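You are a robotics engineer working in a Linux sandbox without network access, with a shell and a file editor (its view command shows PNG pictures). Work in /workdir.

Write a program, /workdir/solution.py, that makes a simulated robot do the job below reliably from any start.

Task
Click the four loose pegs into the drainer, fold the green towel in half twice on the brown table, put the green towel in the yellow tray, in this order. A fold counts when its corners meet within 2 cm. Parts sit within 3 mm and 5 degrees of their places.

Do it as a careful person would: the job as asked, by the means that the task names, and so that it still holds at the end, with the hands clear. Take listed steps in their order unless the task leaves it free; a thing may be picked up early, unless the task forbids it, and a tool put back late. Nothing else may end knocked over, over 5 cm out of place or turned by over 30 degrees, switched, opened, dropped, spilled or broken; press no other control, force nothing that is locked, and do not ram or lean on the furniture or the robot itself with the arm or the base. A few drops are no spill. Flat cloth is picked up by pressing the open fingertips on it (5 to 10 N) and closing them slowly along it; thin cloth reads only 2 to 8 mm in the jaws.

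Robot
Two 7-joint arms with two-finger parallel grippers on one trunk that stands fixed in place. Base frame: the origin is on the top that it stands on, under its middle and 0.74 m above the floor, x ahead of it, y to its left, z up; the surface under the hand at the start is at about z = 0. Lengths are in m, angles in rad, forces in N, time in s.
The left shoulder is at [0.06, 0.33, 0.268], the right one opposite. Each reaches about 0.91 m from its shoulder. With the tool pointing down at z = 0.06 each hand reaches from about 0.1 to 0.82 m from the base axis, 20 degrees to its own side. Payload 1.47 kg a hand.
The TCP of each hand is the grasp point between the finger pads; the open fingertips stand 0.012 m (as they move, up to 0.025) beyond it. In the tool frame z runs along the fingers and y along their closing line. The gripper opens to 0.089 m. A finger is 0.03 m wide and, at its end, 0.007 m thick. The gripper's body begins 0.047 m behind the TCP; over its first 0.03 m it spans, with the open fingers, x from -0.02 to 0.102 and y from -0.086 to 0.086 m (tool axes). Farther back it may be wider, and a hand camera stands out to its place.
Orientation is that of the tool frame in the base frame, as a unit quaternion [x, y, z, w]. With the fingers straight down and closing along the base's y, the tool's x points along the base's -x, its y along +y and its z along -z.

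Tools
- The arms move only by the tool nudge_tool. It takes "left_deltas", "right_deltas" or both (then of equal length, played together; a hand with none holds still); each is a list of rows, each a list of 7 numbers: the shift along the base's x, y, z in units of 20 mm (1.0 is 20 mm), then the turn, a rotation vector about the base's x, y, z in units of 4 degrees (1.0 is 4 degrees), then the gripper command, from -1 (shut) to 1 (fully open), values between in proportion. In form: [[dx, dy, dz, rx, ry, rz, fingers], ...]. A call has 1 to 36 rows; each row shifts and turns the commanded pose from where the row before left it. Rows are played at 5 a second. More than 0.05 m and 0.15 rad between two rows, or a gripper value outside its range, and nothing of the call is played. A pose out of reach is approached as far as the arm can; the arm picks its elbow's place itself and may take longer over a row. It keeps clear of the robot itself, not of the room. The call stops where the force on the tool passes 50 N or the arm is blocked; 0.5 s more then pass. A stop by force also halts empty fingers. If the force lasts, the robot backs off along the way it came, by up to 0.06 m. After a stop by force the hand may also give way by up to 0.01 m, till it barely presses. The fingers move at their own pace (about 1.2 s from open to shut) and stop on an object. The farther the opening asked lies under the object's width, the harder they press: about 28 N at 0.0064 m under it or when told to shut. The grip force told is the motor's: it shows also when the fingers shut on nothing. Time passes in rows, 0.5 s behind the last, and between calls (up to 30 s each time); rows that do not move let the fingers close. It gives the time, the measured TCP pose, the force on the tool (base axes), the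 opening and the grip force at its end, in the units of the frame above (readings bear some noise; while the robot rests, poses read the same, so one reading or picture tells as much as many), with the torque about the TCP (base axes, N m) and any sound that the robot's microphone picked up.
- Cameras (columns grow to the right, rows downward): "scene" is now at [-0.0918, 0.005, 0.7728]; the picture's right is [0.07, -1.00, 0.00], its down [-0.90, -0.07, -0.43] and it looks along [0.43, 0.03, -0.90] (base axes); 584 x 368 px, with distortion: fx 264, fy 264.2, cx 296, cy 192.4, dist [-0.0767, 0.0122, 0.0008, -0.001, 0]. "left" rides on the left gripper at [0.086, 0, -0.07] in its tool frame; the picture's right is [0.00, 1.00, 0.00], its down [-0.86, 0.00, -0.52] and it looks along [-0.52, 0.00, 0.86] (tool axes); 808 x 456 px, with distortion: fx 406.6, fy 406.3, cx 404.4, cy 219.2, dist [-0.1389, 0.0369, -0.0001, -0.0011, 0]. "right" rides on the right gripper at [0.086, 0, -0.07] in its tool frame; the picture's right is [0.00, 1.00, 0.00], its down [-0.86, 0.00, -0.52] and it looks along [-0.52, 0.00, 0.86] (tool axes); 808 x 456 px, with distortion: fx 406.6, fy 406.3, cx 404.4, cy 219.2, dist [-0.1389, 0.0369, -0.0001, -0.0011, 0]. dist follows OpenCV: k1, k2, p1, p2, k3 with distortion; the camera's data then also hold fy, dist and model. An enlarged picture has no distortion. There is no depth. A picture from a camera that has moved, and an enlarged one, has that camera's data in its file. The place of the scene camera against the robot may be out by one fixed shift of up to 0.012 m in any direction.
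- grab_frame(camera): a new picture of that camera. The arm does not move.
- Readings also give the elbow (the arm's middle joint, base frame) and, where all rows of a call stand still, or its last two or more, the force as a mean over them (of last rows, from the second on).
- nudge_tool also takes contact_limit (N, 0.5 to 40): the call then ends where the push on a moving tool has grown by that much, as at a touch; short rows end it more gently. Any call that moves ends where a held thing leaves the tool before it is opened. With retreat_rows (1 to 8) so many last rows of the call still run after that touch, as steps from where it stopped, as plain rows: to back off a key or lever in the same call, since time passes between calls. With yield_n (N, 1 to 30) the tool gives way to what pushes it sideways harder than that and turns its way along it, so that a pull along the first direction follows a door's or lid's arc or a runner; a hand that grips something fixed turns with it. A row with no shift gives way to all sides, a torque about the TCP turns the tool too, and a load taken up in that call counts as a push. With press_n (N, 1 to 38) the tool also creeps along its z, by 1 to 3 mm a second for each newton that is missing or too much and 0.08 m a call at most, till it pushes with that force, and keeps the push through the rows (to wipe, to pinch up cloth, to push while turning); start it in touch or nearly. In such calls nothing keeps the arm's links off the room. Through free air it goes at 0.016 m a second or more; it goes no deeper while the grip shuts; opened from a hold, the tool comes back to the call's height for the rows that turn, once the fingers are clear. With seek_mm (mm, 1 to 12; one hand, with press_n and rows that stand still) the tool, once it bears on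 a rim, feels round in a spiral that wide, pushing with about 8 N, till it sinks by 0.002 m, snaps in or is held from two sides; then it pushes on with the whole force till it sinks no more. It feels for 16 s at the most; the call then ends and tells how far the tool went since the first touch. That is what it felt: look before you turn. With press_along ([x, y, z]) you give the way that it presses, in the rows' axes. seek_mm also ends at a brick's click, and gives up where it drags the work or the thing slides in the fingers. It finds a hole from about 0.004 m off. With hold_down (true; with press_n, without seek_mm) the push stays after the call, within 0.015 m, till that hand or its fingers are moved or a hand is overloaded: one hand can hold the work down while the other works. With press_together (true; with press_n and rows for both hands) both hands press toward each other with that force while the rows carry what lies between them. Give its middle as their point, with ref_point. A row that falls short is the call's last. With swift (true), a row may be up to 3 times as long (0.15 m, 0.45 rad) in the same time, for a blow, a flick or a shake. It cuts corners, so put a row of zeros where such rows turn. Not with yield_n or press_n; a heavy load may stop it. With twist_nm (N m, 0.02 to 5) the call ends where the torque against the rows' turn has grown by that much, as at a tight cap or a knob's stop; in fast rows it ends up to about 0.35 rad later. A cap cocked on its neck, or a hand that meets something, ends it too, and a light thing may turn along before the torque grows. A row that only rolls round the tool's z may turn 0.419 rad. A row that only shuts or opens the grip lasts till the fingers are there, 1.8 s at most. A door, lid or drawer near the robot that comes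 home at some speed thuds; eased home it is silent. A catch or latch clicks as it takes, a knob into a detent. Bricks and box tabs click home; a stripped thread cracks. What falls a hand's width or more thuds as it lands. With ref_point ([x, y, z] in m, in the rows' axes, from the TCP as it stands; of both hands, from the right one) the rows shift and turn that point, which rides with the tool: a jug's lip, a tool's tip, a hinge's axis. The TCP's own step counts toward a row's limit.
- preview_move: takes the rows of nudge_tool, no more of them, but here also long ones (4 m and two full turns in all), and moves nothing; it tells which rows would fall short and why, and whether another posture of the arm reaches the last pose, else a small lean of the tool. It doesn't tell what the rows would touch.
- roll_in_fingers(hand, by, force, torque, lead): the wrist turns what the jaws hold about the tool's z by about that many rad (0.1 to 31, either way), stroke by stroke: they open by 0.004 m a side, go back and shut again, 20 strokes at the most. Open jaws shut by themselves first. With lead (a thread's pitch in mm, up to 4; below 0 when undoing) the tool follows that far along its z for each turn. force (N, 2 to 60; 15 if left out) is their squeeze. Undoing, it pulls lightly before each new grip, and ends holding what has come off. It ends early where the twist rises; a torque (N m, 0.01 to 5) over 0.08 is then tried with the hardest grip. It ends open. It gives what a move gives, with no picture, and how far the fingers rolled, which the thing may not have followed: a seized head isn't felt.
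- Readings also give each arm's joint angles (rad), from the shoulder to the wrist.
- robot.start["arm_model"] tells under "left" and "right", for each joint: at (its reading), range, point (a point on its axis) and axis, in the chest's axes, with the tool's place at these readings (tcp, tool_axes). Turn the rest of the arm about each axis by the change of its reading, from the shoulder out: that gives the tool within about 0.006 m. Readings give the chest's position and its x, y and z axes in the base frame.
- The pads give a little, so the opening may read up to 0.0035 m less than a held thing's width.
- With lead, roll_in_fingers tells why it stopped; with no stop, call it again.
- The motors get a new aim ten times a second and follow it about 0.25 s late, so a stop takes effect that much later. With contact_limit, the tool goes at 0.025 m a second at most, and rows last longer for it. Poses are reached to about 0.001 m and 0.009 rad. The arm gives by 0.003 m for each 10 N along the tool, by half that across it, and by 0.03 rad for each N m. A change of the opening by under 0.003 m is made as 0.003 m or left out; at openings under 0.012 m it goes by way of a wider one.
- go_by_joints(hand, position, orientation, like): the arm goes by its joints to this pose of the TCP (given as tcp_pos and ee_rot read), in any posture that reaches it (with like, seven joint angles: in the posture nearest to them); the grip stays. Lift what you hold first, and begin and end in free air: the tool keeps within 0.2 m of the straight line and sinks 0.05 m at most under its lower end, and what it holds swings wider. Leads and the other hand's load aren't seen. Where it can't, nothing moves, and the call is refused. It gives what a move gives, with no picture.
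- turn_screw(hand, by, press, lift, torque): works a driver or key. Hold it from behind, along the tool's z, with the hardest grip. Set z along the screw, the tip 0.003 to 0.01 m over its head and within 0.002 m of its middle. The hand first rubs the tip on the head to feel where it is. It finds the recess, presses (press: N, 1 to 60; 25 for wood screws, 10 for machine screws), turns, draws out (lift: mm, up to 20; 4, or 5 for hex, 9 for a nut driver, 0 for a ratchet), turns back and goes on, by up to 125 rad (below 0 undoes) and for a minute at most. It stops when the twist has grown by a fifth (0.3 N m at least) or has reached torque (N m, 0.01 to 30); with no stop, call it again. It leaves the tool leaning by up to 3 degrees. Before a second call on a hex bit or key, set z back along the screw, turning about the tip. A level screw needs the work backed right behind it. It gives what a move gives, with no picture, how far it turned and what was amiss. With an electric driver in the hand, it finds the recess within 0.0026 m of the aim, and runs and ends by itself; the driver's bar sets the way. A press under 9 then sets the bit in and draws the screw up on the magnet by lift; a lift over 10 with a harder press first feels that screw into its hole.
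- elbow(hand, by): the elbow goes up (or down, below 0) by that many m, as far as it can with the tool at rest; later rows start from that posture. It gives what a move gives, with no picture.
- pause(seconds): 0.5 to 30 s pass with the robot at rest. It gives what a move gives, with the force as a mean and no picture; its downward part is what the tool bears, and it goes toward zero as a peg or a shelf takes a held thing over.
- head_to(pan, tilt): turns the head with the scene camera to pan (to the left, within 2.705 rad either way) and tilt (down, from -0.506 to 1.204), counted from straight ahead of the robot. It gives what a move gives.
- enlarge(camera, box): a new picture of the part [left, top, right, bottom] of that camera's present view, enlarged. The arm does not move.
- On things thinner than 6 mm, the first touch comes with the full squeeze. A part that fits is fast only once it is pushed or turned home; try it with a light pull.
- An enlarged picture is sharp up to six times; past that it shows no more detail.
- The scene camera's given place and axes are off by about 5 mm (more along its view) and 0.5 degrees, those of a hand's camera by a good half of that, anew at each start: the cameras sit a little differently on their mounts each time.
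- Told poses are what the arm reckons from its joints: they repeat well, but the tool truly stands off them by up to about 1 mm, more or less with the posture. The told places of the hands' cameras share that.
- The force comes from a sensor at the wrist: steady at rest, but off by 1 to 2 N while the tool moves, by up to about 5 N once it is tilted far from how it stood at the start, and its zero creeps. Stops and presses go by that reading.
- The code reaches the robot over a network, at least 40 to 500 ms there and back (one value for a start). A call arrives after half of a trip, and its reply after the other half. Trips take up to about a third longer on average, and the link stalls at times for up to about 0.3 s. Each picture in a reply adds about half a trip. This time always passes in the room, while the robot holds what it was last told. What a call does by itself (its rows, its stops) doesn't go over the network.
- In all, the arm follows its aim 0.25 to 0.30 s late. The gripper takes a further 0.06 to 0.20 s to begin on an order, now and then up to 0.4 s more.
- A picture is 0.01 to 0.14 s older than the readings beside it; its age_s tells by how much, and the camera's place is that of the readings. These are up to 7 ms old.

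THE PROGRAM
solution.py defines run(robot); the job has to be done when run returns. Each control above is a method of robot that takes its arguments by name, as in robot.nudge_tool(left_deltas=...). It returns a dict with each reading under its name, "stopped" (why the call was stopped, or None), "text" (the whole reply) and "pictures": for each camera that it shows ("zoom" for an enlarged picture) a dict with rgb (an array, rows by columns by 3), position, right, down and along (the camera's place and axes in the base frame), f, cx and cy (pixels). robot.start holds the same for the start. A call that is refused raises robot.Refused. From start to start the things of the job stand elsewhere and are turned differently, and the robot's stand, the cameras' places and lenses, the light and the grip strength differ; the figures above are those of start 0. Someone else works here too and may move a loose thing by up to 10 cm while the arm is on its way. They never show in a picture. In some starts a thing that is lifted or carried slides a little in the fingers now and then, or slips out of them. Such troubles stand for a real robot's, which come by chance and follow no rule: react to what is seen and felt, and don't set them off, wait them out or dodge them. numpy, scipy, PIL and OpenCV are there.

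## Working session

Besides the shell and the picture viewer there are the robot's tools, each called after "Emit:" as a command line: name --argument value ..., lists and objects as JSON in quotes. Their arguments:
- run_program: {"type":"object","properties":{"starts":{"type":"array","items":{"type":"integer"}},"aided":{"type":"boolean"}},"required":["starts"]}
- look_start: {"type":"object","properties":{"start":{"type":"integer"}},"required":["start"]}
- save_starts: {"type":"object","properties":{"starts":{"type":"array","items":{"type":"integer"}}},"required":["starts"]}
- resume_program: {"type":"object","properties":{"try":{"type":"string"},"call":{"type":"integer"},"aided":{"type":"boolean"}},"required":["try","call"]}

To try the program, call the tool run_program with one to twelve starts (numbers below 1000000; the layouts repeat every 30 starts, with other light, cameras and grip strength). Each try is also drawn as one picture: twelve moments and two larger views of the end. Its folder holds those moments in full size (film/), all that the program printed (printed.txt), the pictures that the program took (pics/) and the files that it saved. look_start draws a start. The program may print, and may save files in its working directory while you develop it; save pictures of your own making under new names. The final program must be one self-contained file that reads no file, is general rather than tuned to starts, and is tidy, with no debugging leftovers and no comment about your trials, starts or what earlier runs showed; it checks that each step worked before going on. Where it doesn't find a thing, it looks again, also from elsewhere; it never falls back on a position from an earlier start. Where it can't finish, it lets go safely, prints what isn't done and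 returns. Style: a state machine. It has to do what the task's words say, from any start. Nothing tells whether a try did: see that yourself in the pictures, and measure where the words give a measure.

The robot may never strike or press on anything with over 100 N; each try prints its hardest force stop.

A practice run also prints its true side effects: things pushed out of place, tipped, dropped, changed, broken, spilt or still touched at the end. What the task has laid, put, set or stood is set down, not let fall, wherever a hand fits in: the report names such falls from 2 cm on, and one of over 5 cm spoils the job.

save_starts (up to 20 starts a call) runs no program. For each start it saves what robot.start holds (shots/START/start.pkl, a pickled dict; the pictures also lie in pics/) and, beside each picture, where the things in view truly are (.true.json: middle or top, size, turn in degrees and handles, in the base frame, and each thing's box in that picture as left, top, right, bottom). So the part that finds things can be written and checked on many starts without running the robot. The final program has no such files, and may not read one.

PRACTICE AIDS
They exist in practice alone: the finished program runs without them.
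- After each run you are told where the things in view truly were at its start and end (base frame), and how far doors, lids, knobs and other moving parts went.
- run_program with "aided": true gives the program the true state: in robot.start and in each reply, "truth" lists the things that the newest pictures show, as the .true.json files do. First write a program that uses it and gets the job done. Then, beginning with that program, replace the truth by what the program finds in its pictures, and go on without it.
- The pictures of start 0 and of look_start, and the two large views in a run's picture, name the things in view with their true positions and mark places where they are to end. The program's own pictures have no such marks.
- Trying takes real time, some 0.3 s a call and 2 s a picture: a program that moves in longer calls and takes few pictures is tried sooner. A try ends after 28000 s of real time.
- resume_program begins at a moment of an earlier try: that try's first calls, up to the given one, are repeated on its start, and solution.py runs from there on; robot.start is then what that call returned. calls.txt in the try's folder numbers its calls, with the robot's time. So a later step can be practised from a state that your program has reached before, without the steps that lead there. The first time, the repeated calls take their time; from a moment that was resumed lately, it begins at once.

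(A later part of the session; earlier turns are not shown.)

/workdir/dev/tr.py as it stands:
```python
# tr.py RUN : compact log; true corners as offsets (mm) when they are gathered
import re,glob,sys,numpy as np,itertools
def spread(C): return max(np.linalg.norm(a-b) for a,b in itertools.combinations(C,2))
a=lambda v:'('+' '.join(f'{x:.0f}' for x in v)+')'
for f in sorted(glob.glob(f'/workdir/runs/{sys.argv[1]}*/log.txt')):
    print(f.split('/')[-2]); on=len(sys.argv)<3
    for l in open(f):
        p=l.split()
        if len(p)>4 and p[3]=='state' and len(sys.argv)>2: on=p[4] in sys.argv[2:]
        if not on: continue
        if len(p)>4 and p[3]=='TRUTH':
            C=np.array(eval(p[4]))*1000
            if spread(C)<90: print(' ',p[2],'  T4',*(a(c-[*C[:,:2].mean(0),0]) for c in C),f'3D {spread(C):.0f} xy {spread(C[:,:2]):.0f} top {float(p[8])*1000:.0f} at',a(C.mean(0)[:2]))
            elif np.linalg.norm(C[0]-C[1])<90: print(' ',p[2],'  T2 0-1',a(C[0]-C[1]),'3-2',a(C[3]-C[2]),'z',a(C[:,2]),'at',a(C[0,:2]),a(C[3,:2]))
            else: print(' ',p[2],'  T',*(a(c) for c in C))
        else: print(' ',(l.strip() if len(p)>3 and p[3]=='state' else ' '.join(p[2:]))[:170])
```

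View /workdir/view/a.png

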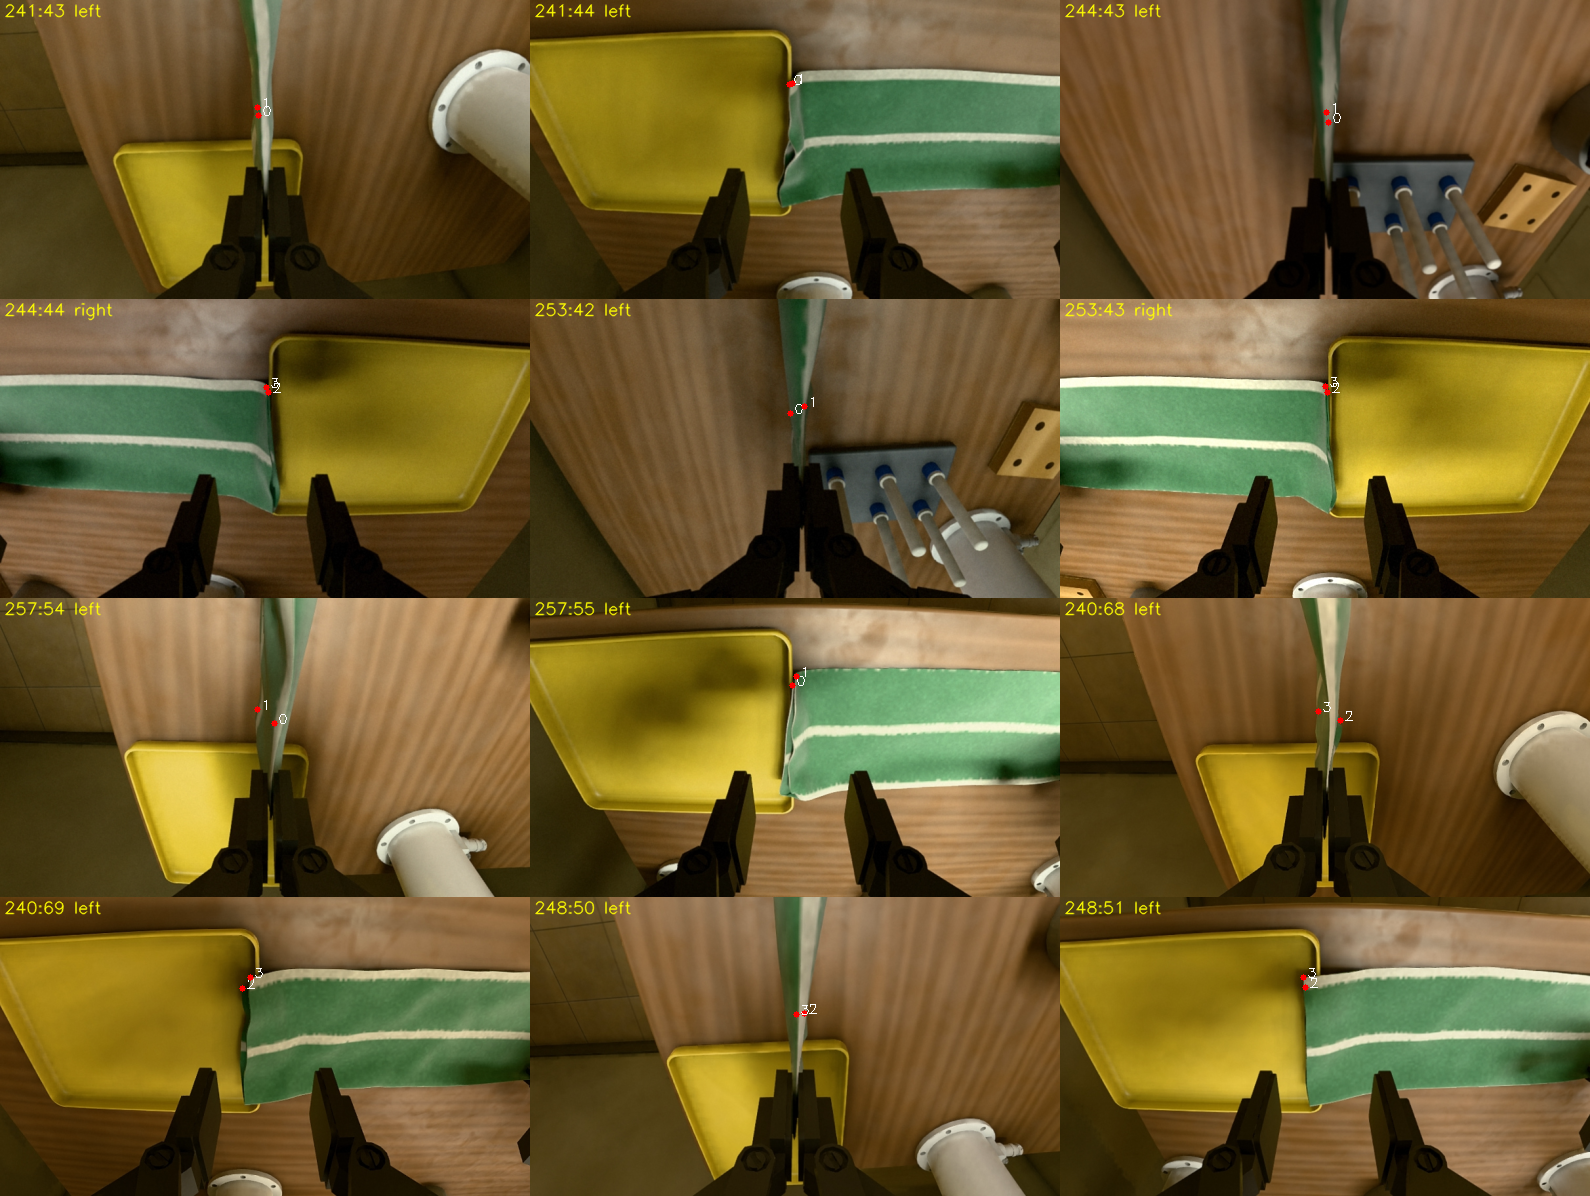

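```bash
cd /workdir; diff src_old_1610/65_fold.py src/65_fold.py | head -120; python dev/tr.py 063 fold_once fold_twice | cut -c1-200 | grep -E "start|overhang|T2|held|end " | head -70
```

```text
5c5,6
< OVERHANG = 0.033            # the once folded towel's end is laid this far over the tray's rim, to be taken by its faces
---
> # The once folded towel's end is laid well over the tray's rim, then drawn back until it no longer droops.
> LAID_OVER, OVERHANG = 0.028, 0.0115
28,31d28
<     def __init__(self, robot):
<         super().__init__(robot)
<         self.doubts = 0         # how often the towel has looked flat to the head, but not from close by
< 
34c31,32
<         self.move_over({hand: above})
---
>         if distance(self.arms.place(hand), above.p) > 0.04:
>             self.move_over({hand: above})
51c49
<         if not (abs(stripe - middle) < 0.011 and depth > 0.208 - 0.008 * self.doubts and np.isfinite(inside)):
---
>         if not (abs(stripe - middle) < 0.011 and depth > 0.212 and np.isfinite(inside)):
58a57,59
>         patch = Grid(self.spot(-0.2, -0.19, 0.0)[:2], self.spot(0.0, 0.19, 0.0)[:2], 0.005)
>         if cloth.view.sample(yellowness(cloth.view), patch.level(TRAY_RIM)).mean() > 0.03:
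>             raise Setback("the tray stands on the towel's patch")
64c65
<             if all(poses.values()) and not (FORCE_REGRIP and not self.doubts):
---
>             if all(poses.values()):
69d69
<             self.doubts += 1
79,80c79,80
<         end = self.tray.centre - (0.058, side * (TRAY_SIZE[0] / 2 - OVERHANG + HEM_INSIDE + half[1]))
<         way = [{hand: easy(hand, place + SIDE[hand] * half + (hand == self.tray_hand) * 0.026 * UP, -SIDE[hand] * np.pi / 2)
---
>         end = self.tray.centre - (0.05, side * (TRAY_SIZE[0] / 2 - LAID_OVER + HEM_INSIDE + half[1]))
>         way = [{hand: easy(hand, place + SIDE[hand] * half + (hand == self.tray_hand) * 0.02 * UP, -SIDE[hand] * np.pi / 2)
85d84
<         arms.look("scene")
88c87,106
<         arms.ease_fingers(dict.fromkeys(HANDS, direction(0.0)), np.linspace(0.005, 0.054, 8))
---
>         return self.draw_back
> 
>     def leave_fold(self, hand):
>         """Opens a hand away from the fold that it holds, and lifts it off."""
>         self.arms.ease_fingers({hand: direction(0.0)}, np.linspace(0.005, 0.054, 8))
>         self.arms.go(hand, self.arms.shifted(hand, 0.05 * UP), step=0.025)
> 
>     def draw_back(self):
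>         """The hand at the towel's other end draws it back until a finger fits under the end on the rim."""
>         arms, hand, puller = self.arms, self.tray_hand, OTHER[self.tray_hand]
>         toward, corner = np.array([0.0, SIDE[puller]]), arms.place(hand)[:2] + (TOWEL[1] / 2, 0.0)
>         self.leave_fold(hand)
>         excess = 0.01
>         for _ in range(4):
>             arms.go(puller, arms.shifted(puller, at(excess * toward, 0.0)), step=0.005)
>             excess = self.end_on_rim(corner, toward, END_GRIP, TRAY_RIM + 0.003)[2] - OVERHANG
>             note_truth(arms)
>             if excess < 0.0025:
>                 break
>         self.leave_fold(puller)
97c115,118
<         if abs(box.size[1] - 2 * FRINGE - TOWEL[1] / 2) > 0.018:
---
>         width = np.median(cloth.profile(cloth.mask, box.centre, direction(box.yaw), across(direction(box.yaw)),
>                                         np.linspace(-0.4, 0.4, 9) * box.size[0], np.arange(-0.15, 0.15, 0.001))) * 0.3
>         note("width", width)
>         if not 0.0 < width - TOWEL[1] / 2 < 0.022:
113,114c134,135
<     def rim_under(self, place, toward):
<         """Where the line through a place leaves the tray in that direction."""
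---
>     def rim_under(self, place, toward, beside=0.0):
>         """Where the line through a place leaves the tray in that direction; it may pass that far beside the tray."""
116c137
<         inside = points[self.tray.outside(points) < 0]
---
>         inside = points[self.tray._replace(size=TRAY_SIZE + (0.0, 2 * beside)).outside(points) < 0]
121,128c142,144
<     def find_overhang(self, beside, height):
<         """A place on the end that overhangs the tray's rim, the place of the rim there, and the way along the towel."""
<         hand = self.tray_hand
<         self.park(OTHER[hand])
<         box = self.lying_box()
<         toward = direction(box.yaw)
<         corner = self.rim_under(box.centre, toward) - 0.015 * toward + box.size[1] / 2 * SIDE[hand] * across(toward)
<         end = self.find_end(hand, corner, toward, beside, height)
---
>     def end_on_rim(self, near, toward, beside, height):
>         """A place on the end that overhangs the rim, beside the corner near; the rim's place there; the overhang."""
>         end = self.find_end(self.tray_hand, self.rim_under(near, toward, 0.02) - 0.015 * toward, toward, beside, height)
131c147
<         if not 0.004 < (rim - end) @ toward < 0.04:
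---
>         if not 0.003 < (rim - end) @ toward < 0.04:
133c149,157
<         return end, rim, toward
---
>         return end, rim, (rim - end) @ toward
> 
>     def find_overhang(self, beside, height):
>         """The end and the rim as end_on_rim gives them, and the way along the towel."""
>         self.park(OTHER[self.tray_hand])
>         box = self.lying_box()
>         toward = direction(box.yaw)
>         corner = box.centre + box.size[1] / 2 * SIDE[self.tray_hand] * across(toward)
>         return *self.end_on_rim(corner, toward, beside, height)[:2], toward
144c168
<                           for share, width in zip(np.linspace(0, 1, 9)[1:], np.linspace(END_OPENING, GENTLE, 9)[1:])])
---
>                           for share, width in zip(np.linspace(0, 1, 9)[1:], np.linspace(END_OPENING, NEARLY_SHUT, 9)[1:])])
202a227
>         arms, hand = self.arms, self.tray_hand
208a234,240
>         outward = unit((1.0, -SIDE[hand]))
>         stack = cloth.outline[np.argmax(cloth.outline @ outward)]
>         self.look_down(hand, stack - (0.07, 0.0), 0.0)
>         low = Pose(at(stack - 0.1 * outward, 0.075), heading(-outward))
>         self.move_over({hand: low}, MAX_OPENING)
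>         arms.go(hand, low, step=0.03)
>         arms.look(hand)
063_start210
063_start211
  v60   T2 0-1 (6 34 -28) 3-2 (-6 7 -2) z (15 43 3 1) at (416 396) (424 32)
  v61 end left [0.371,0.3891]
  v61 overhang 0.023
  v62 end held 0.0027
  v63   T2 0-1 (9 25 -26) 3-2 (-6 7 -2) z (15 41 3 1) at (413 370) (424 32)
  v64 end right [0.3734,0.1942]
  v64   T2 0-1 (5 28 -21) 3-2 (-6 5 -3) z (86 107 4 1) at (408 528) (421 198)
  v65 end right [0.3721,0.2095]
  v65   T2 0-1 (5 28 -21) 3-2 (-6 4 -2) z (90 111 3 1) at (408 537) (421 213)
063_start214
063_start216
063_start217
  v66   T2 0-1 (-6 -4 0) 3-2 (-7 6 -4) z (1 1 13 9) at (423 -128) (415 240)
063_start220
063_start221
063_start224
  v50   T2 0-1 (2 -1 11) 3-2 (10 0 3) z (12 1 16 19) at (401 124) (404 492)
  v51 end left [0.3501,0.4868]
  v51 overhang 0.0245
  v52 end held 0.0109
  v53   T2 0-1 (2 -1 11) 3-2 (6 1 2) z (12 1 28 30) at (401 124) (400 481)
  v54 end right [0.3486,0.2738]
  v54   T2 0-1 (17 21 10) 3-2 (-44 40 65) z (11 1 32 97) at (399 288) (400 634)
  v55 end right [0.3486,0.2928]
  v55   T2 0-1 (23 26 10) 3-2 (-42 28 75) z (11 1 31 106) at (400 310) (400 652)
  v56 end right [0.3486,0.2998]
  v56   T2 0-1 (25 28 10) 3-2 (-40 23 82) z (11 1 28 110) at (401 319) (399 660)
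  v58   T2 0-1 (25 28 10) 3-2 (51 -155 -5) z (11 1 44 39) at (401 319) (398 338)
  v59   T2 0-1 (25 27 10) 3-2 (44 -136 33) z (11 1 29 62) at (401 318) (400 298)
063_start225
  v54   T2 0-1 (7 -7 7) 3-2 (7 0 7) z (12 5 1 8) at (425 -459) (428 -93)
  v55 end right [0.3727,-0.4541]
  v55 overhang 0.022
  v56 end held 0.0024
  v57   T2 0-1 (-2 2 6) 3-2 (7 0 7) z (11 5 1 8) at (415 -450) (428 -93)
  v58 end left [0.3773,-0.2484]
  v59 end left [0.3781,-0.2674]
  v60 end left [0.3767,-0.2734]
063_start228
  v56 end left [0.3764,0.1739]
  v56 overhang 0.0225
  v57 end held 0.0023
  v59 end right [0.3884,-0.015]
  v60 end right [0.3905,-0.0075]
063_start231
  v43   T2 0-1 (5 -7 0) 3-2 (6 -5 17) z (1 1 5 22) at (429 -109) (422 252)
  v44 end left [0.3701,0.2537]
  v44 overhang 0.0225
  v45 end held 0.0096
  v46   T2 0-1 (5 -7 0) 3-2 (5 -4 10) z (1 1 24 34) at (429 -109) (420 247)
  v47 end right [nan,nan]
  v47 SETBACK the folded towel's end was not found
063_start239
  v57   T2 0-1 (6 -1 1) 3-2 (9 -4 1) z (8 7 1 2) at (418 -350) (429 11)
  v58 end right [0.3641,-0.3509]
  v58 overhang 0.0255
  v59 end held 0.0111
  v60   T2 0-1 (8 -2 4) 3-2 (9 -4 1) z (26 22 1 2) at (419 -342) (429 11)
  v61 end left [nan,nan]
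  v61 SETBACK the folded towel's end was not found
```

```bash
cd /workdir; for s in 241 244 253 257 240 248; do echo == $s; grep -n -A12 "state draw_back" runs/064_start$s/log.txt | head -16 | cut -c1-250; grep "plan " runs/064_start$s/log.txt | head -1 | cut -c1-200; grep "tray now" runs/064_start$s/log.txt | head -3| cut -c1-200; done
```

```text
== 241
103:c225 t372 v43 state draw_back 965
104-c232 t382 v44 end left [0.3819,0.3655]
105-c232 t382 v44 overhang -0.002
106-c232 t382 v44 SETBACK the towel's end does not lie on the tray's rim
107-c232 t382 v44 state put_down 1009
108-c233 t382 v45   TRUTH [[0.43,0.367,0.035],[0.428,0.365,0.026],[0.429,0.012,0.001],[0.436,0.017,0.002]] open 0.47 top 0.044 tcp ([0.4155,0.3619,0.169] [0.3172,0.0258,0.0369])
109-c238 t390 v45 state make_room 1038
110-c238 t390 v45 plan 0.46 0.135 tray ([0.368,0.4973] 1.567 [0.26,0.2]) -> [0.368,0.495]
111-c243 t397 v46 tray now [0.0007,0.003] -0.003657
112-c243 t397 v46 state size_up 1050
113-c245 t399 v47   TRUTH [[0.43,0.367,0.035],[0.428,0.365,0.026],[0.429,0.012,0.001],[0.436,0.017,0.002]] open 0.47 top 0.044 tcp ([0.3597,0.515,0.26] [0.3598,-0.245,0.26])
114-c247 t402 v48   TRUTH [[0.43,0.367,0.035],[0.428,0.365,0.026],[0.429,0.012,0.001],[0.436,0.017,0.002]] open 0.47 top 0.044 tcp ([0.4799,0.2748,0.4] [0.3598,-0.2453,0.26])
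115-c248 t405 v48 edge ([0.4357,0.1963] 1.583 [0.3684,0.348]) 0.05445
--
163:c354 t607 v66 state draw_back 1819
164-c361 t618 v67 end left [0.3798,0.3641]
c104 t136 v23 plan 0.46 0.135 tray ([0.3193,0.3542] 0.03856 [0.26,0.2]) -> [0.368,0.495]
c109 t142 v24 tray now [-0.0492,-0.1428] -1.513
c121 t169 v25 tray now [0.,0.0015] -0.009907
c208 t335 v40 tray now [0.,0.0022] -0.003657
== 244
101:c231 t329 v43 state draw_back 833
102-c238 t339 v44 end right [0.3745,-0.4295]
103-c238 t339 v44 overhang -0.0015
104-c238 t339 v44 SETBACK the towel's end does not lie on the tray's rim
105-c238 t339 v44 state put_down 873
106-c239 t339 v45   TRUTH [[0.432,-0.073,0.001],[0.426,-0.08,0.001],[0.421,-0.429,0.03],[0.424,-0.428,0.025]] open 0.48 top 0.04 tcp ([0.3151,-0.0869,0.037] [0.4121,-0.4258,0.1707])
107-c244 t346 v45 state make_room 900
108-c244 t346 v45 plan 0.46 -0.2 tray ([0.3652,-0.561] 1.573 [0.26,0.2]) -> [0.368,-0.56]
109-c249 t354 v46 tray now [-0.0035,0.0007] 0.003657
110-c249 t354 v46 state size_up 911
111-c251 t355 v47   TRUTH [[0.432,-0.073,0.001],[0.426,-0.08,0.001],[0.421,-0.43,0.03],[0.424,-0.428,0.025]] open 0.49 top 0.04 tcp ([0.3602,0.219,0.2605] [0.36,-0.5796,0.2602])
112-c253 t357 v48   TRUTH [[0.432,-0.073,0.001],[0.426,-0.08,0.001],[0.421,-0.43,0.03],[0.424,-0.428,0.025]] open 0.49 top 0.04 tcp ([0.3602,0.2193,0.2605] [0.48,-0.3389,0.4006])
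113-c254 t359 v48 edge ([0.43,-0.2575] 1.542 [0.3752,0.3481]) 0.05513
--
151:c342 t512 v63 state draw_back 1513
152-c346 t517 v63 elbow right -0.08807 [-0.0671,-0.3662,0.535] [-0.0612,-0.3519,0.5391] [-0.0001,0.0001,-0.0001]
c117 t131 v24 plan 0.46 -0.2 tray ([0.2943,-0.4755] 0.4574 [0.26,0.2]) -> [0.368,-0.56]
c122 t138 v25 tray now [-0.0735,0.0812] -1.113
c134 t162 v26 tray now [-0.0035,-0.001] 0.002593
c213 t298 v40 tray now [-0.0028,-0.001] 0.002593
== 253
97:c215 t358 v42 state draw_back 830
98-c219 t364 v42 elbow right -0.08459 [-0.054,-0.412,0.531] [-0.055,-0.3949,0.535] [-0.0002,0.,0.]
99-c223 t369 v43 end right [0.3788,-0.3234]
100-c223 t369 v43 overhang -0.0015
101-c223 t369 v43 SETBACK the towel's end does not lie on the tray's rim
102-c223 t369 v43 state put_down 881
103-c224 t369 v44   TRUTH [[0.437,0.035,0.005],[0.429,0.03,0.003],[0.425,-0.324,0.027],[0.428,-0.323,0.022]] open 0.47 top 0.039 tcp ([0.3177,0.0208,0.0376] [0.4155,-0.32,0.1698])
104-c229 t377 v44 state make_room 908
105-c229 t377 v44 plan 0.46 -0.095 tray ([0.368,-0.4545] 1.568 [0.26,0.2]) -> [0.368,-0.455]
106-c234 t385 v45 tray now [0.,0.0007] -0.002593
107-c234 t385 v45 state size_up 920
108-c236 t387 v46   TRUTH [[0.437,0.035,0.006],[0.429,0.03,0.003],[0.425,-0.324,0.027],[0.428,-0.323,0.022]] open 0.48 top 0.039 tcp ([0.36,0.2852,0.2594] [0.3599,-0.4747,0.26])
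109-c238 t390 v47   TRUTH [[0.437,0.035,0.006],[0.429,0.03,0.003],[0.425,-0.324,0.027],[0.428,-0.323,0.022]] open 0.48 top 0.039 tcp ([0.3601,0.2853,0.2594] [0.4799,-0.2204,0.4])
--
154:c343 t586 v65 state draw_back 1545
155-c347 t592 v65 elbow right -0.09354 [-0.0539,-0.421,0.527] [-0.055,-0.331,0.542] [0.0001,0.0003,0.]
c105 t143 v23 plan 0.46 -0.095 tray ([0.2713,-0.4477] 2.971 [0.26,0.2]) -> [0.368,-0.455]
c110 t152 v24 tray now [-0.0965,0.007] 1.4
c122 t180 v25 tray now [0.,0.0005] 0.003657
c198 t322 v39 tray now [0.,0.0005] -0.002593
== 257
128:c289 t538 v54 state draw_back 1428
129-c296 t548 v55 end left [0.3606,0.1658]
130-c296 t548 v55 overhang 0.002
131-c296 t548 v55 SETBACK the towel's end does not lie on the tray's rim
132-c296 t548 v55 state put_down 1464
133-c297 t548 v56   TRUTH [[0.404,0.164,0.03],[0.41,0.161,0.025],[0.412,-0.192,0.008],[0.403,-0.184,0.001]] open 0.47 top 0.037 tcp ([0.3913,0.1596,0.17] [0.2949,-0.1778,0.0363])
134-c302 t556 v56 state make_room 1486
135-c302 t556 v56 plan 0.4391 -0.065 tray ([0.346,0.2935] 1.574 [0.26,0.2]) -> [0.3471,0.295]
136-c307 t563 v57 tray now [-0.0011,-0.0015] -0.003657
137-c307 t563 v57 state size_up 1495
138-c309 t566 v58   TRUTH [[0.404,0.164,0.03],[0.41,0.161,0.025],[0.415,-0.191,0.008],[0.405,-0.183,0.001]] open 0.48 top 0.037 tcp ([0.3601,0.315,0.2601] [0.3602,-0.4449,0.2601])
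139-c311 t569 v59   TRUTH [[0.404,0.164,0.03],[0.41,0.161,0.025],[0.415,-0.191,0.008],[0.405,-0.183,0.001]] open 0.48 top 0.037 tcp ([0.3601,0.3151,0.26] [0.4636,-0.0901,0.3997])
140-c312 t573 v59 edge ([0.4134,-0.0004] 1.589 [0.3881,0.3601]) 0.05566
c114 t163 v24 plan 0.4391 -0.065 tray ([0.2303,0.1127] 0.546 [0.26,0.2]) -> [0.3471,0.295]
c119 t170 v25 tray now [-0.1164,-0.1865] -1.019
c131 t198 v26 tray now [-0.0011,-0.0015] 0.003657
c272 t501 v51 tray now [-0.0011,-0.0015] 0.003657
== 240
159:c372 t626 v68 state draw_back 1814
160-c379 t635 v69 end left [0.3833,0.3115]
161-c379 t635 v69 overhang 0.0115
162-c379 t635 v69   TRUTH [[0.439,-0.052,0.005],[0.431,-0.044,0.001],[0.422,0.315,0.021],[0.436,0.307,0.034]] open 0.49 top 0.039 tcp ([0.4176,0.2946,0.1699] [0.3196,-0.0366,0.0368])
163-c381 t638 v69 state fold_twice 1850
164-c386 t645 v70   TRUTH [[0.439,-0.052,0.006],[0.431,-0.044,0.001],[0.422,0.315,0.021],[0.436,0.307,0.034]] open 0.5 top 0.039 tcp ([0.4696,0.2394,0.4] [0.3605,-0.3102,0.2598])
165-c386 t645 v70 box ([0.3651,0.0961] 1.598 [0.311,0.1478])
166-c386 t645 v70 width 0.1441
167-c389 t648 v71 end left [0.3817,0.3106]
168-c389 t648 v71 overhang 0.0105
169-c394 t671 v72 end held 0.0024
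170-c395 t671 v73   TRUTH [[0.439,-0.052,0.006],[0.431,-0.044,0.001],[0.424,0.303,0.031],[0.434,0.303,0.038]] open 0.49 top 0.041 tcp ([0.3821,0.3181,0.0473] [0.3605,-0.3101,0.2597])
171-c399 t678 v74 end right [0.378,0.1355]
c104 t119 v23 plan 0.46 0.07 tray ([0.3048,0.3365] 2.831 [0.26,0.2]) -> [0.368,0.43]
c109 t125 v24 tray now [-0.0635,-0.0928] 1.26
c121 t151 v25 tray now [0.0015,-0.] -0.003657
c164 t231 v32 tray now [0.0015,-0.] -0.003657
== 248
112:c265 t510 v50 state draw_back 1413
113-c272 t520 v51 end left [0.357,0.1315]
114-c272 t520 v51 overhang 0.011
115-c272 t520 v51   TRUTH [[0.414,-0.233,0.001],[0.407,-0.231,0.001],[0.401,0.133,0.027],[0.41,0.134,0.028]] open 0.48 top 0.042 tcp ([0.3914,0.1163,0.1707] [0.2971,-0.2197,0.037])
116-c274 t525 v51 state fold_twice 1473
117-c279 t533 v52   TRUTH [[0.414,-0.233,0.002],[0.407,-0.231,0.001],[0.401,0.133,0.027],[0.41,0.134,0.028]] open 0.49 top 0.042 tcp ([0.4477,0.0598,0.4001] [0.3603,-0.4894,0.2598])
118-c279 t533 v52 box ([0.3431,-0.0874] 1.59 [0.3137,0.1511])
119-c279 t533 v52 width 0.147
120-c282 t537 v53 end left [0.3573,0.1314]
121-c282 t537 v53 overhang 0.011
122-c287 t548 v54 end held 0.0027
123-c288 t548 v55   TRUTH [[0.414,-0.233,0.002],[0.407,-0.231,0.001],[0.4,0.13,0.03],[0.409,0.13,0.033]] open 0.48 top 0.043 tcp ([0.3572,0.1386,0.0473] [0.3603,-0.4893,0.2598])
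124-c292 t557 v56 end right [0.3577,-0.0424]
c104 t156 v23 plan 0.4376 -0.11 tray ([0.248,0.0585] 3.091 [0.26,0.2]) -> [0.3456,0.25]
c110 t166 v24 tray now [-0.0976,-0.193] 1.52
c122 t196 v25 tray now [-0.0004,-0.] 0.009907
c248 t472 v47 tray now [-0.0004,-0.] 0.009907
```

```bash
cd /workdir; for s in 250 267 240 255; do echo == $s; grep "plan " runs/064_start$s/log.txt | head -1 | cut -c1-100; grep -B9 "tail could not" runs/064_start$s/log.txt | grep -v "state\|elbow" | cut -c1-230; done | head -120
```

```text
== 250
c104 t142 v23 plan 0.4391 0.315 tray ([0.2117,0.5428] 0.3616 [0.26,0.2]) -> [0.3471,0.675]
c232 t400 v44 edge ([0.2764,0.3146] 1.615 [0.4003,0.1126]) 0.0336
c235 t404 v45 corner left ([0.357,0.4338] -2.858 1.775) ([0.2944,0.4482] -2.032 True) true#1 41mm z0.001
c241 t415 v45 nipped (left) (0.0269 0.0072 0.006) w (0.0028) ([0.2943,0.4477,0.0285])
c247 t431 v46   TRUTH [[0.266,0.526,0.157],[0.326,0.487,0.111],[0.34,0.352,0.004],[0.336,0.395,0.002]] open 0.16 top 0.175 tcp ([0.2892,0.4838,0.1902] [0.3979,0.17,0.3996])
c248 t435 v46 no tail
c253 t448 v47   TRUTH [[0.297,0.534,0.157],[0.318,0.463,0.109],[0.326,0.329,0.009],[0.342,0.375,0.005]] open 0.18 top 0.176 tcp ([0.2904,0.4854,0.1909] [0.3987,0.1692,0.4003])
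c254 t452 v47 no tail
c254 t452 v47 SETBACK the towel's tail could not be pinched
--
c319 t576 v58 second [0.4323,0.2588] False 0.09595
c323 t584 v59 corner right None None 
c331 t606 v60   TRUTH [[0.28,0.499,0.074],[0.299,0.505,0.14],[0.315,0.37,0.001],[0.299,0.504,0.009]] open 0.15 top 0.181 tcp ([0.2893,0.4846,0.1901] [0.3984,0.1693,0.4003])
c332 t610 v60 no tail
c338 t624 v61   TRUTH [[0.296,0.506,0.073],[0.312,0.496,0.142],[0.312,0.349,0.001],[0.33,0.476,0.001]] open 0.15 top 0.18 tcp ([0.2892,0.4853,0.1896] [0.3988,0.1692,0.4001])
c339 t627 v61 no tail
c339 t627 v61 SETBACK the towel's tail could not be pinched
--
c361 t661 v66 corner left ([0.3888,0.443] -2.909 1.869) ([0.3746,0.38] -2.907 True) true#3 65mm z0.001
c367 t675 v66 nipped (left) (0.0323 0.0076 0.0072) w (0.0072) ([0.376,0.3805,0.0346])
c374 t692 v67   TRUTH [[0.308,0.443,0.001],[0.251,0.429,0.006],[0.309,0.495,0.001],[0.245,0.526,0.001]] open 0.15 top 0.179 tcp ([0.2895,0.4838,0.1904] [0.3987,0.1705,0.3995])
c375 t695 v67 no tail
c380 t707 v68   TRUTH [[0.314,0.445,0.001],[0.25,0.434,0.006],[0.314,0.496,0.001],[0.244,0.522,0.001]] open 0.15 top 0.178 tcp ([0.2892,0.4852,0.1903] [0.3979,0.1703,0.3996])
c381 t710 v68 no tail
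c381 t710 v68 SETBACK the towel's tail could not be pinched
--
c410 t752 v77 edge ([0.3292,0.4822] 1.755 [0.2029,0.0687]) 0.02003
c413 t757 v78 corner left ([0.2705,0.351] 1.18 2.172) ([0.281,0.3948] 1.335 False) true#1 86mm z0.001
c420 t773 v78 nipped (left) (0.0302 0.0096 0.0088 0.0056) w (0.0056) ([0.2804,0.3949,0.0611])
c426 t791 v79   TRUTH [[0.313,0.42,0.112],[0.278,0.458,0.086],[0.374,0.449,0.007],[0.307,0.451,0.003]] open 0.11 top 0.212 tcp ([0.289,0.4855,0.1899] [0.3982,0.1693,0.4])
c427 t794 v79 no tail
c432 t806 v80   TRUTH [[0.275,0.421,0.113],[0.263,0.469,0.089],[0.347,0.444,0.01],[0.293,0.439,0.001]] open 0.09 top 0.213 tcp ([0.2886,0.4848,0.1904] [0.3982,0.1698,0.3998])
c433 t810 v80 no tail
c433 t810 v80 SETBACK the towel's tail could not be pinched
== 267
c104 t162 v23 plan 0.4391 0.3 tray ([0.1452,0.5528] 0.07606 [0.26,0.2]) -> [0.3471,0.66]
c125 t208 v27   TRUTH [[0.297,0.248,0.001],[0.202,0.26,0.001],[0.084,0.207,0.002],[0.156,0.214,0.037]] open 0.2 top 0.055 tcp ([0.3208,0.2707,0.3998] [0.3602,-0.2199,0.2597])
c126 t211 v27 edge ([0.2695,0.1959] 1.395 [0.1865,0.0823]) 0.02297
c129 t216 v28 corner left ([0.265,0.1715] 2.831 2.388) ([0.2217,0.1837] 2.866 False) true#0 83mm z0.001
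c135 t236 v28 nipped (left) (0.0308 0.0067 0.0064) w (0.0029) ([0.2217,0.1832,0.0313])
c140 t254 v29   TRUTH [[0.294,0.407,0.001],[0.265,0.348,0.001],[0.28,0.391,0.079],[0.304,0.432,0.177]] open 0.12 top 0.204 tcp ([0.2886,0.4845,0.1898] [0.4015,0.1602,0.4012])
c141 t259 v29 no tail
c146 t272 v30   TRUTH [[0.307,0.382,0.001],[0.238,0.407,0.003],[0.233,0.412,0.078],[0.273,0.433,0.177]] open 0.13 top 0.199 tcp ([0.2896,0.4851,0.1895] [0.4009,0.1619,0.3999])
c147 t275 v30 no tail
c147 t275 v30 SETBACK the towel's tail could not be pinched
--
c202 t402 v40 edge ([0.3762,0.3438] 1.758 [0.2905,0.029]) 0.05812
c205 t408 v41 corner left ([0.4455,0.317] 2.881 2.159) ([0.402,0.3286] 2.881 False) true#1 13mm z0.017
c211 t423 v41 nipped (left) (0.0259 0.0051 0.0045) w (0.0019) ([0.4024,0.3281,0.027])
c217 t441 v42   TRUTH [[0.275,0.435,0.001],[0.29,0.514,0.136],[0.251,0.411,0.011],[0.354,0.381,0.043]] open 0.14 top 0.177 tcp ([0.2891,0.4848,0.1898] [0.4013,0.1618,0.3996])
c218 t444 v42 no tail
c223 t458 v43   TRUTH [[0.282,0.447,0.004],[0.287,0.513,0.134],[0.252,0.408,0.014],[0.341,0.359,0.045]] open 0.14 top 0.177 tcp ([0.2893,0.4852,0.1899] [0.4012,0.1616,0.4001])
c224 t461 v43 no tail
c224 t461 v43 SETBACK the towel's tail could not be pinched
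--
c362 t770 v65 edge ([0.3131,0.2702] 1.19 [0.3226,0.0565]) 0.03936
c365 t777 v66 corner left ([0.254,0.1335] 1.644 2.17) ([0.2518,0.1784] 1.62 False) true#1 73mm z0.040
c372 t793 v66 nipped (left) (0.0345 0.0102 0.0102 0.007) w (0.0045) ([0.2513,0.1791,0.0616])
c377 t811 v67   TRUTH [[0.303,0.482,0.069],[0.319,0.492,0.154],[0.269,0.322,0.003],[0.336,0.332,0.005]] open 0.2 top 0.183 tcp ([0.2895,0.4859,0.1909] [0.401,0.1614,0.3999])
c378 t814 v67 no tail
c384 t830 v68   TRUTH [[0.295,0.48,0.065],[0.318,0.475,0.152],[0.25,0.342,0.004],[0.29,0.341,0.021]] open 0.19 top 0.181 tcp ([0.289,0.4855,0.1889] [0.4015,0.1612,0.401])
c385 t834 v68 no tail
c385 t834 v68 SETBACK the towel's tail could not be pinched
== 240
c104 t119 v23 plan 0.46 0.07 tray ([0.3048,0.3365] 2.831 [0.26,0.2]) -> [0.368,0.43]
c168 t235 v34   TRUTH [[0.29,0.245,0.038],[0.276,0.184,0.001],[0.357,0.197,0.001],[0.268,0.285,0.001]] open 0.18 top 0.065 tcp ([0.4538,0.293,0.3998] [0.3598,-0.3102,0.26])
c169 t237 v34 edge ([0.3617,0.2068] 1.16 [0.1632,0.0491]) 0.0195
c172 t241 v35 corner right ([0.268,0.2835] -1.091 2.488) ([0.3018,0.2538] -0.721 False) true#3 1mm z0.001
c179 t253 v35 nipped (right) (0.0339 0.0088 0.008 0.0071) w (0.0027) ([0.3026,0.254,0.0585])
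c184 t266 v36   TRUTH [[0.304,-0.182,0.164],[0.311,-0.069,0.001],[0.269,-0.143,0.02],[0.335,-0.171,0.028]] open 0.13 top 0.181 tcp ([0.4699,0.1397,0.4001] [0.3101,-0.174,0.1894])
c185 t268 v36 no tail
c190 t280 v37   TRUTH [[0.31,-0.183,0.165],[0.282,-0.074,0.001],[0.259,-0.152,0.021],[0.336,-0.155,0.031]] open 0.12 top 0.182 tcp ([0.47,0.1396,0.4004] [0.3106,-0.1747,0.191])
c191 t282 v37 no tail
c191 t282 v37 SETBACK the towel's tail could not be pinched
--
c210 t311 v41 edge ([0.4004,-0.1041] 1.504 [0.1832,0.0541]) 0.02306
c213 t315 v42 corner left ([0.4052,-0.161] 1.953 1.596) ([0.376,-0.1268] 2.279 False) true#0 51mm z0.002
c219 t330 v42 nipped (left) (0.0276 0.0077 0.0077) w (0.0048) ([0.377,-0.1278,0.0279])
c224 t346 v43   TRUTH [[0.317,0.369,0.133],[0.263,0.232,0.001],[0.336,0.209,0.001],[0.276,0.318,0.117]] open 0.19 top 0.218 tcp ([0.3098,0.3144,0.1901] [0.4701,0.0003,0.3994])
c225 t349 v43 no tail
c231 t362 v44   TRUTH [[0.318,0.369,0.133],[0.246,0.239,0.001],[0.328,0.217,0.001],[0.281,0.32,0.113]] open 0.2 top 0.218 tcp ([0.3095,0.3152,0.1897] [0.47,0.0003,0.3997])
c232 t364 v44 no tail
c232 t364 v44 SETBACK the towel's tail could not be pinched
== 255
c106 t145 v23 plan 0.46 -0.195 tray ([0.2915,-0.4375] 0.2594 [0.26,0.2]) -> [0.368,-0.555]
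c374 t650 v77   TRUTH [[0.41,-0.457,0.009],[0.396,-0.488,0.023],[0.423,-0.468,0.005],[0.425,-0.474,0.007]] open 0.27 top 0.028 tcp ([0.3604,0.22,0.2606] [0.4803,-0.6409,0.4001])
c375 t652 v77 edge ([0.4282,-0.5465] 1.59 [0.2073,0.183]) 0.02927
c378 t656 v78 corner right ([0.4378,-0.6562] 2.429 1.769) ([0.3796,-0.6433] 1.614 True) true#1 173mm z0.023
c384 t667 v78 nipped (right) (0.035 0.0071 0.0064) w (0.002) ([0.3797,-0.6441,0.0355])
c389 t683 v79   TRUTH [[0.327,-0.346,0.001],[0.351,-0.43,0.061],[0.369,-0.473,0.005],[0.241,-0.306,0.003]] open 0.2 top 0.182 tcp ([0.4471,-0.0995,0.3997] [0.3093,-0.4397,0.19])
c390 t686 v79 no tail
c395 t698 v80   TRUTH [[0.305,-0.353,0.001],[0.318,-0.411,0.059],[0.349,-0.386,0.005],[0.247,-0.333,0.001]] open 0.16 top 0.181 tcp ([0.4478,-0.0995,0.3997] [0.3096,-0.4409,0.1889])
c396 t701 v80 no tail
c396 t701 v80 SETBACK the towel's tail could not be pinched
--
c417 t738 v85 corner right None None 
c422 t747 v86 corner left ([0.2023,-0.3548] -0.2245 2.58) ([0.2468,-0.3608] -0.1343 False) true#3 70mm z0.001
c427 t756 v87 corner right ([0.3843,-0.3493] 2.805 0.9814) ([0.3393,-0.3468] 3.087 False) true#2 67mm z0.004
c433 t766 v87 nipped (right) (0.0319 0.0052 0.0064) w (0.0041) ([0.3395,-0.3466,0.0334])
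c438 t782 v88   TRUTH [[0.306,-0.341,0.001],[0.3,-0.424,0.09],[0.296,-0.421,0.023],[0.285,-0.29,0.003]] open 0.15 top 0.195 tcp ([0.4464,-0.0986,0.3999] [0.3108,-0.4402,0.1894])
c439 t786 v88 no tail
c444 t799 v89   TRUTH [[0.305,-0.337,0.001],[0.3,-0.422,0.092],[0.294,-0.419,0.023],[0.283,-0.289,0.003]] open 0.15 top 0.195 tcp ([0.4469,-0.0983,0.4002] [0.3102,-0.4394,0.1896])
c445 t802 v89 no tail
c445 t802 v89 SETBACK the towel's tail could not be pinched
```

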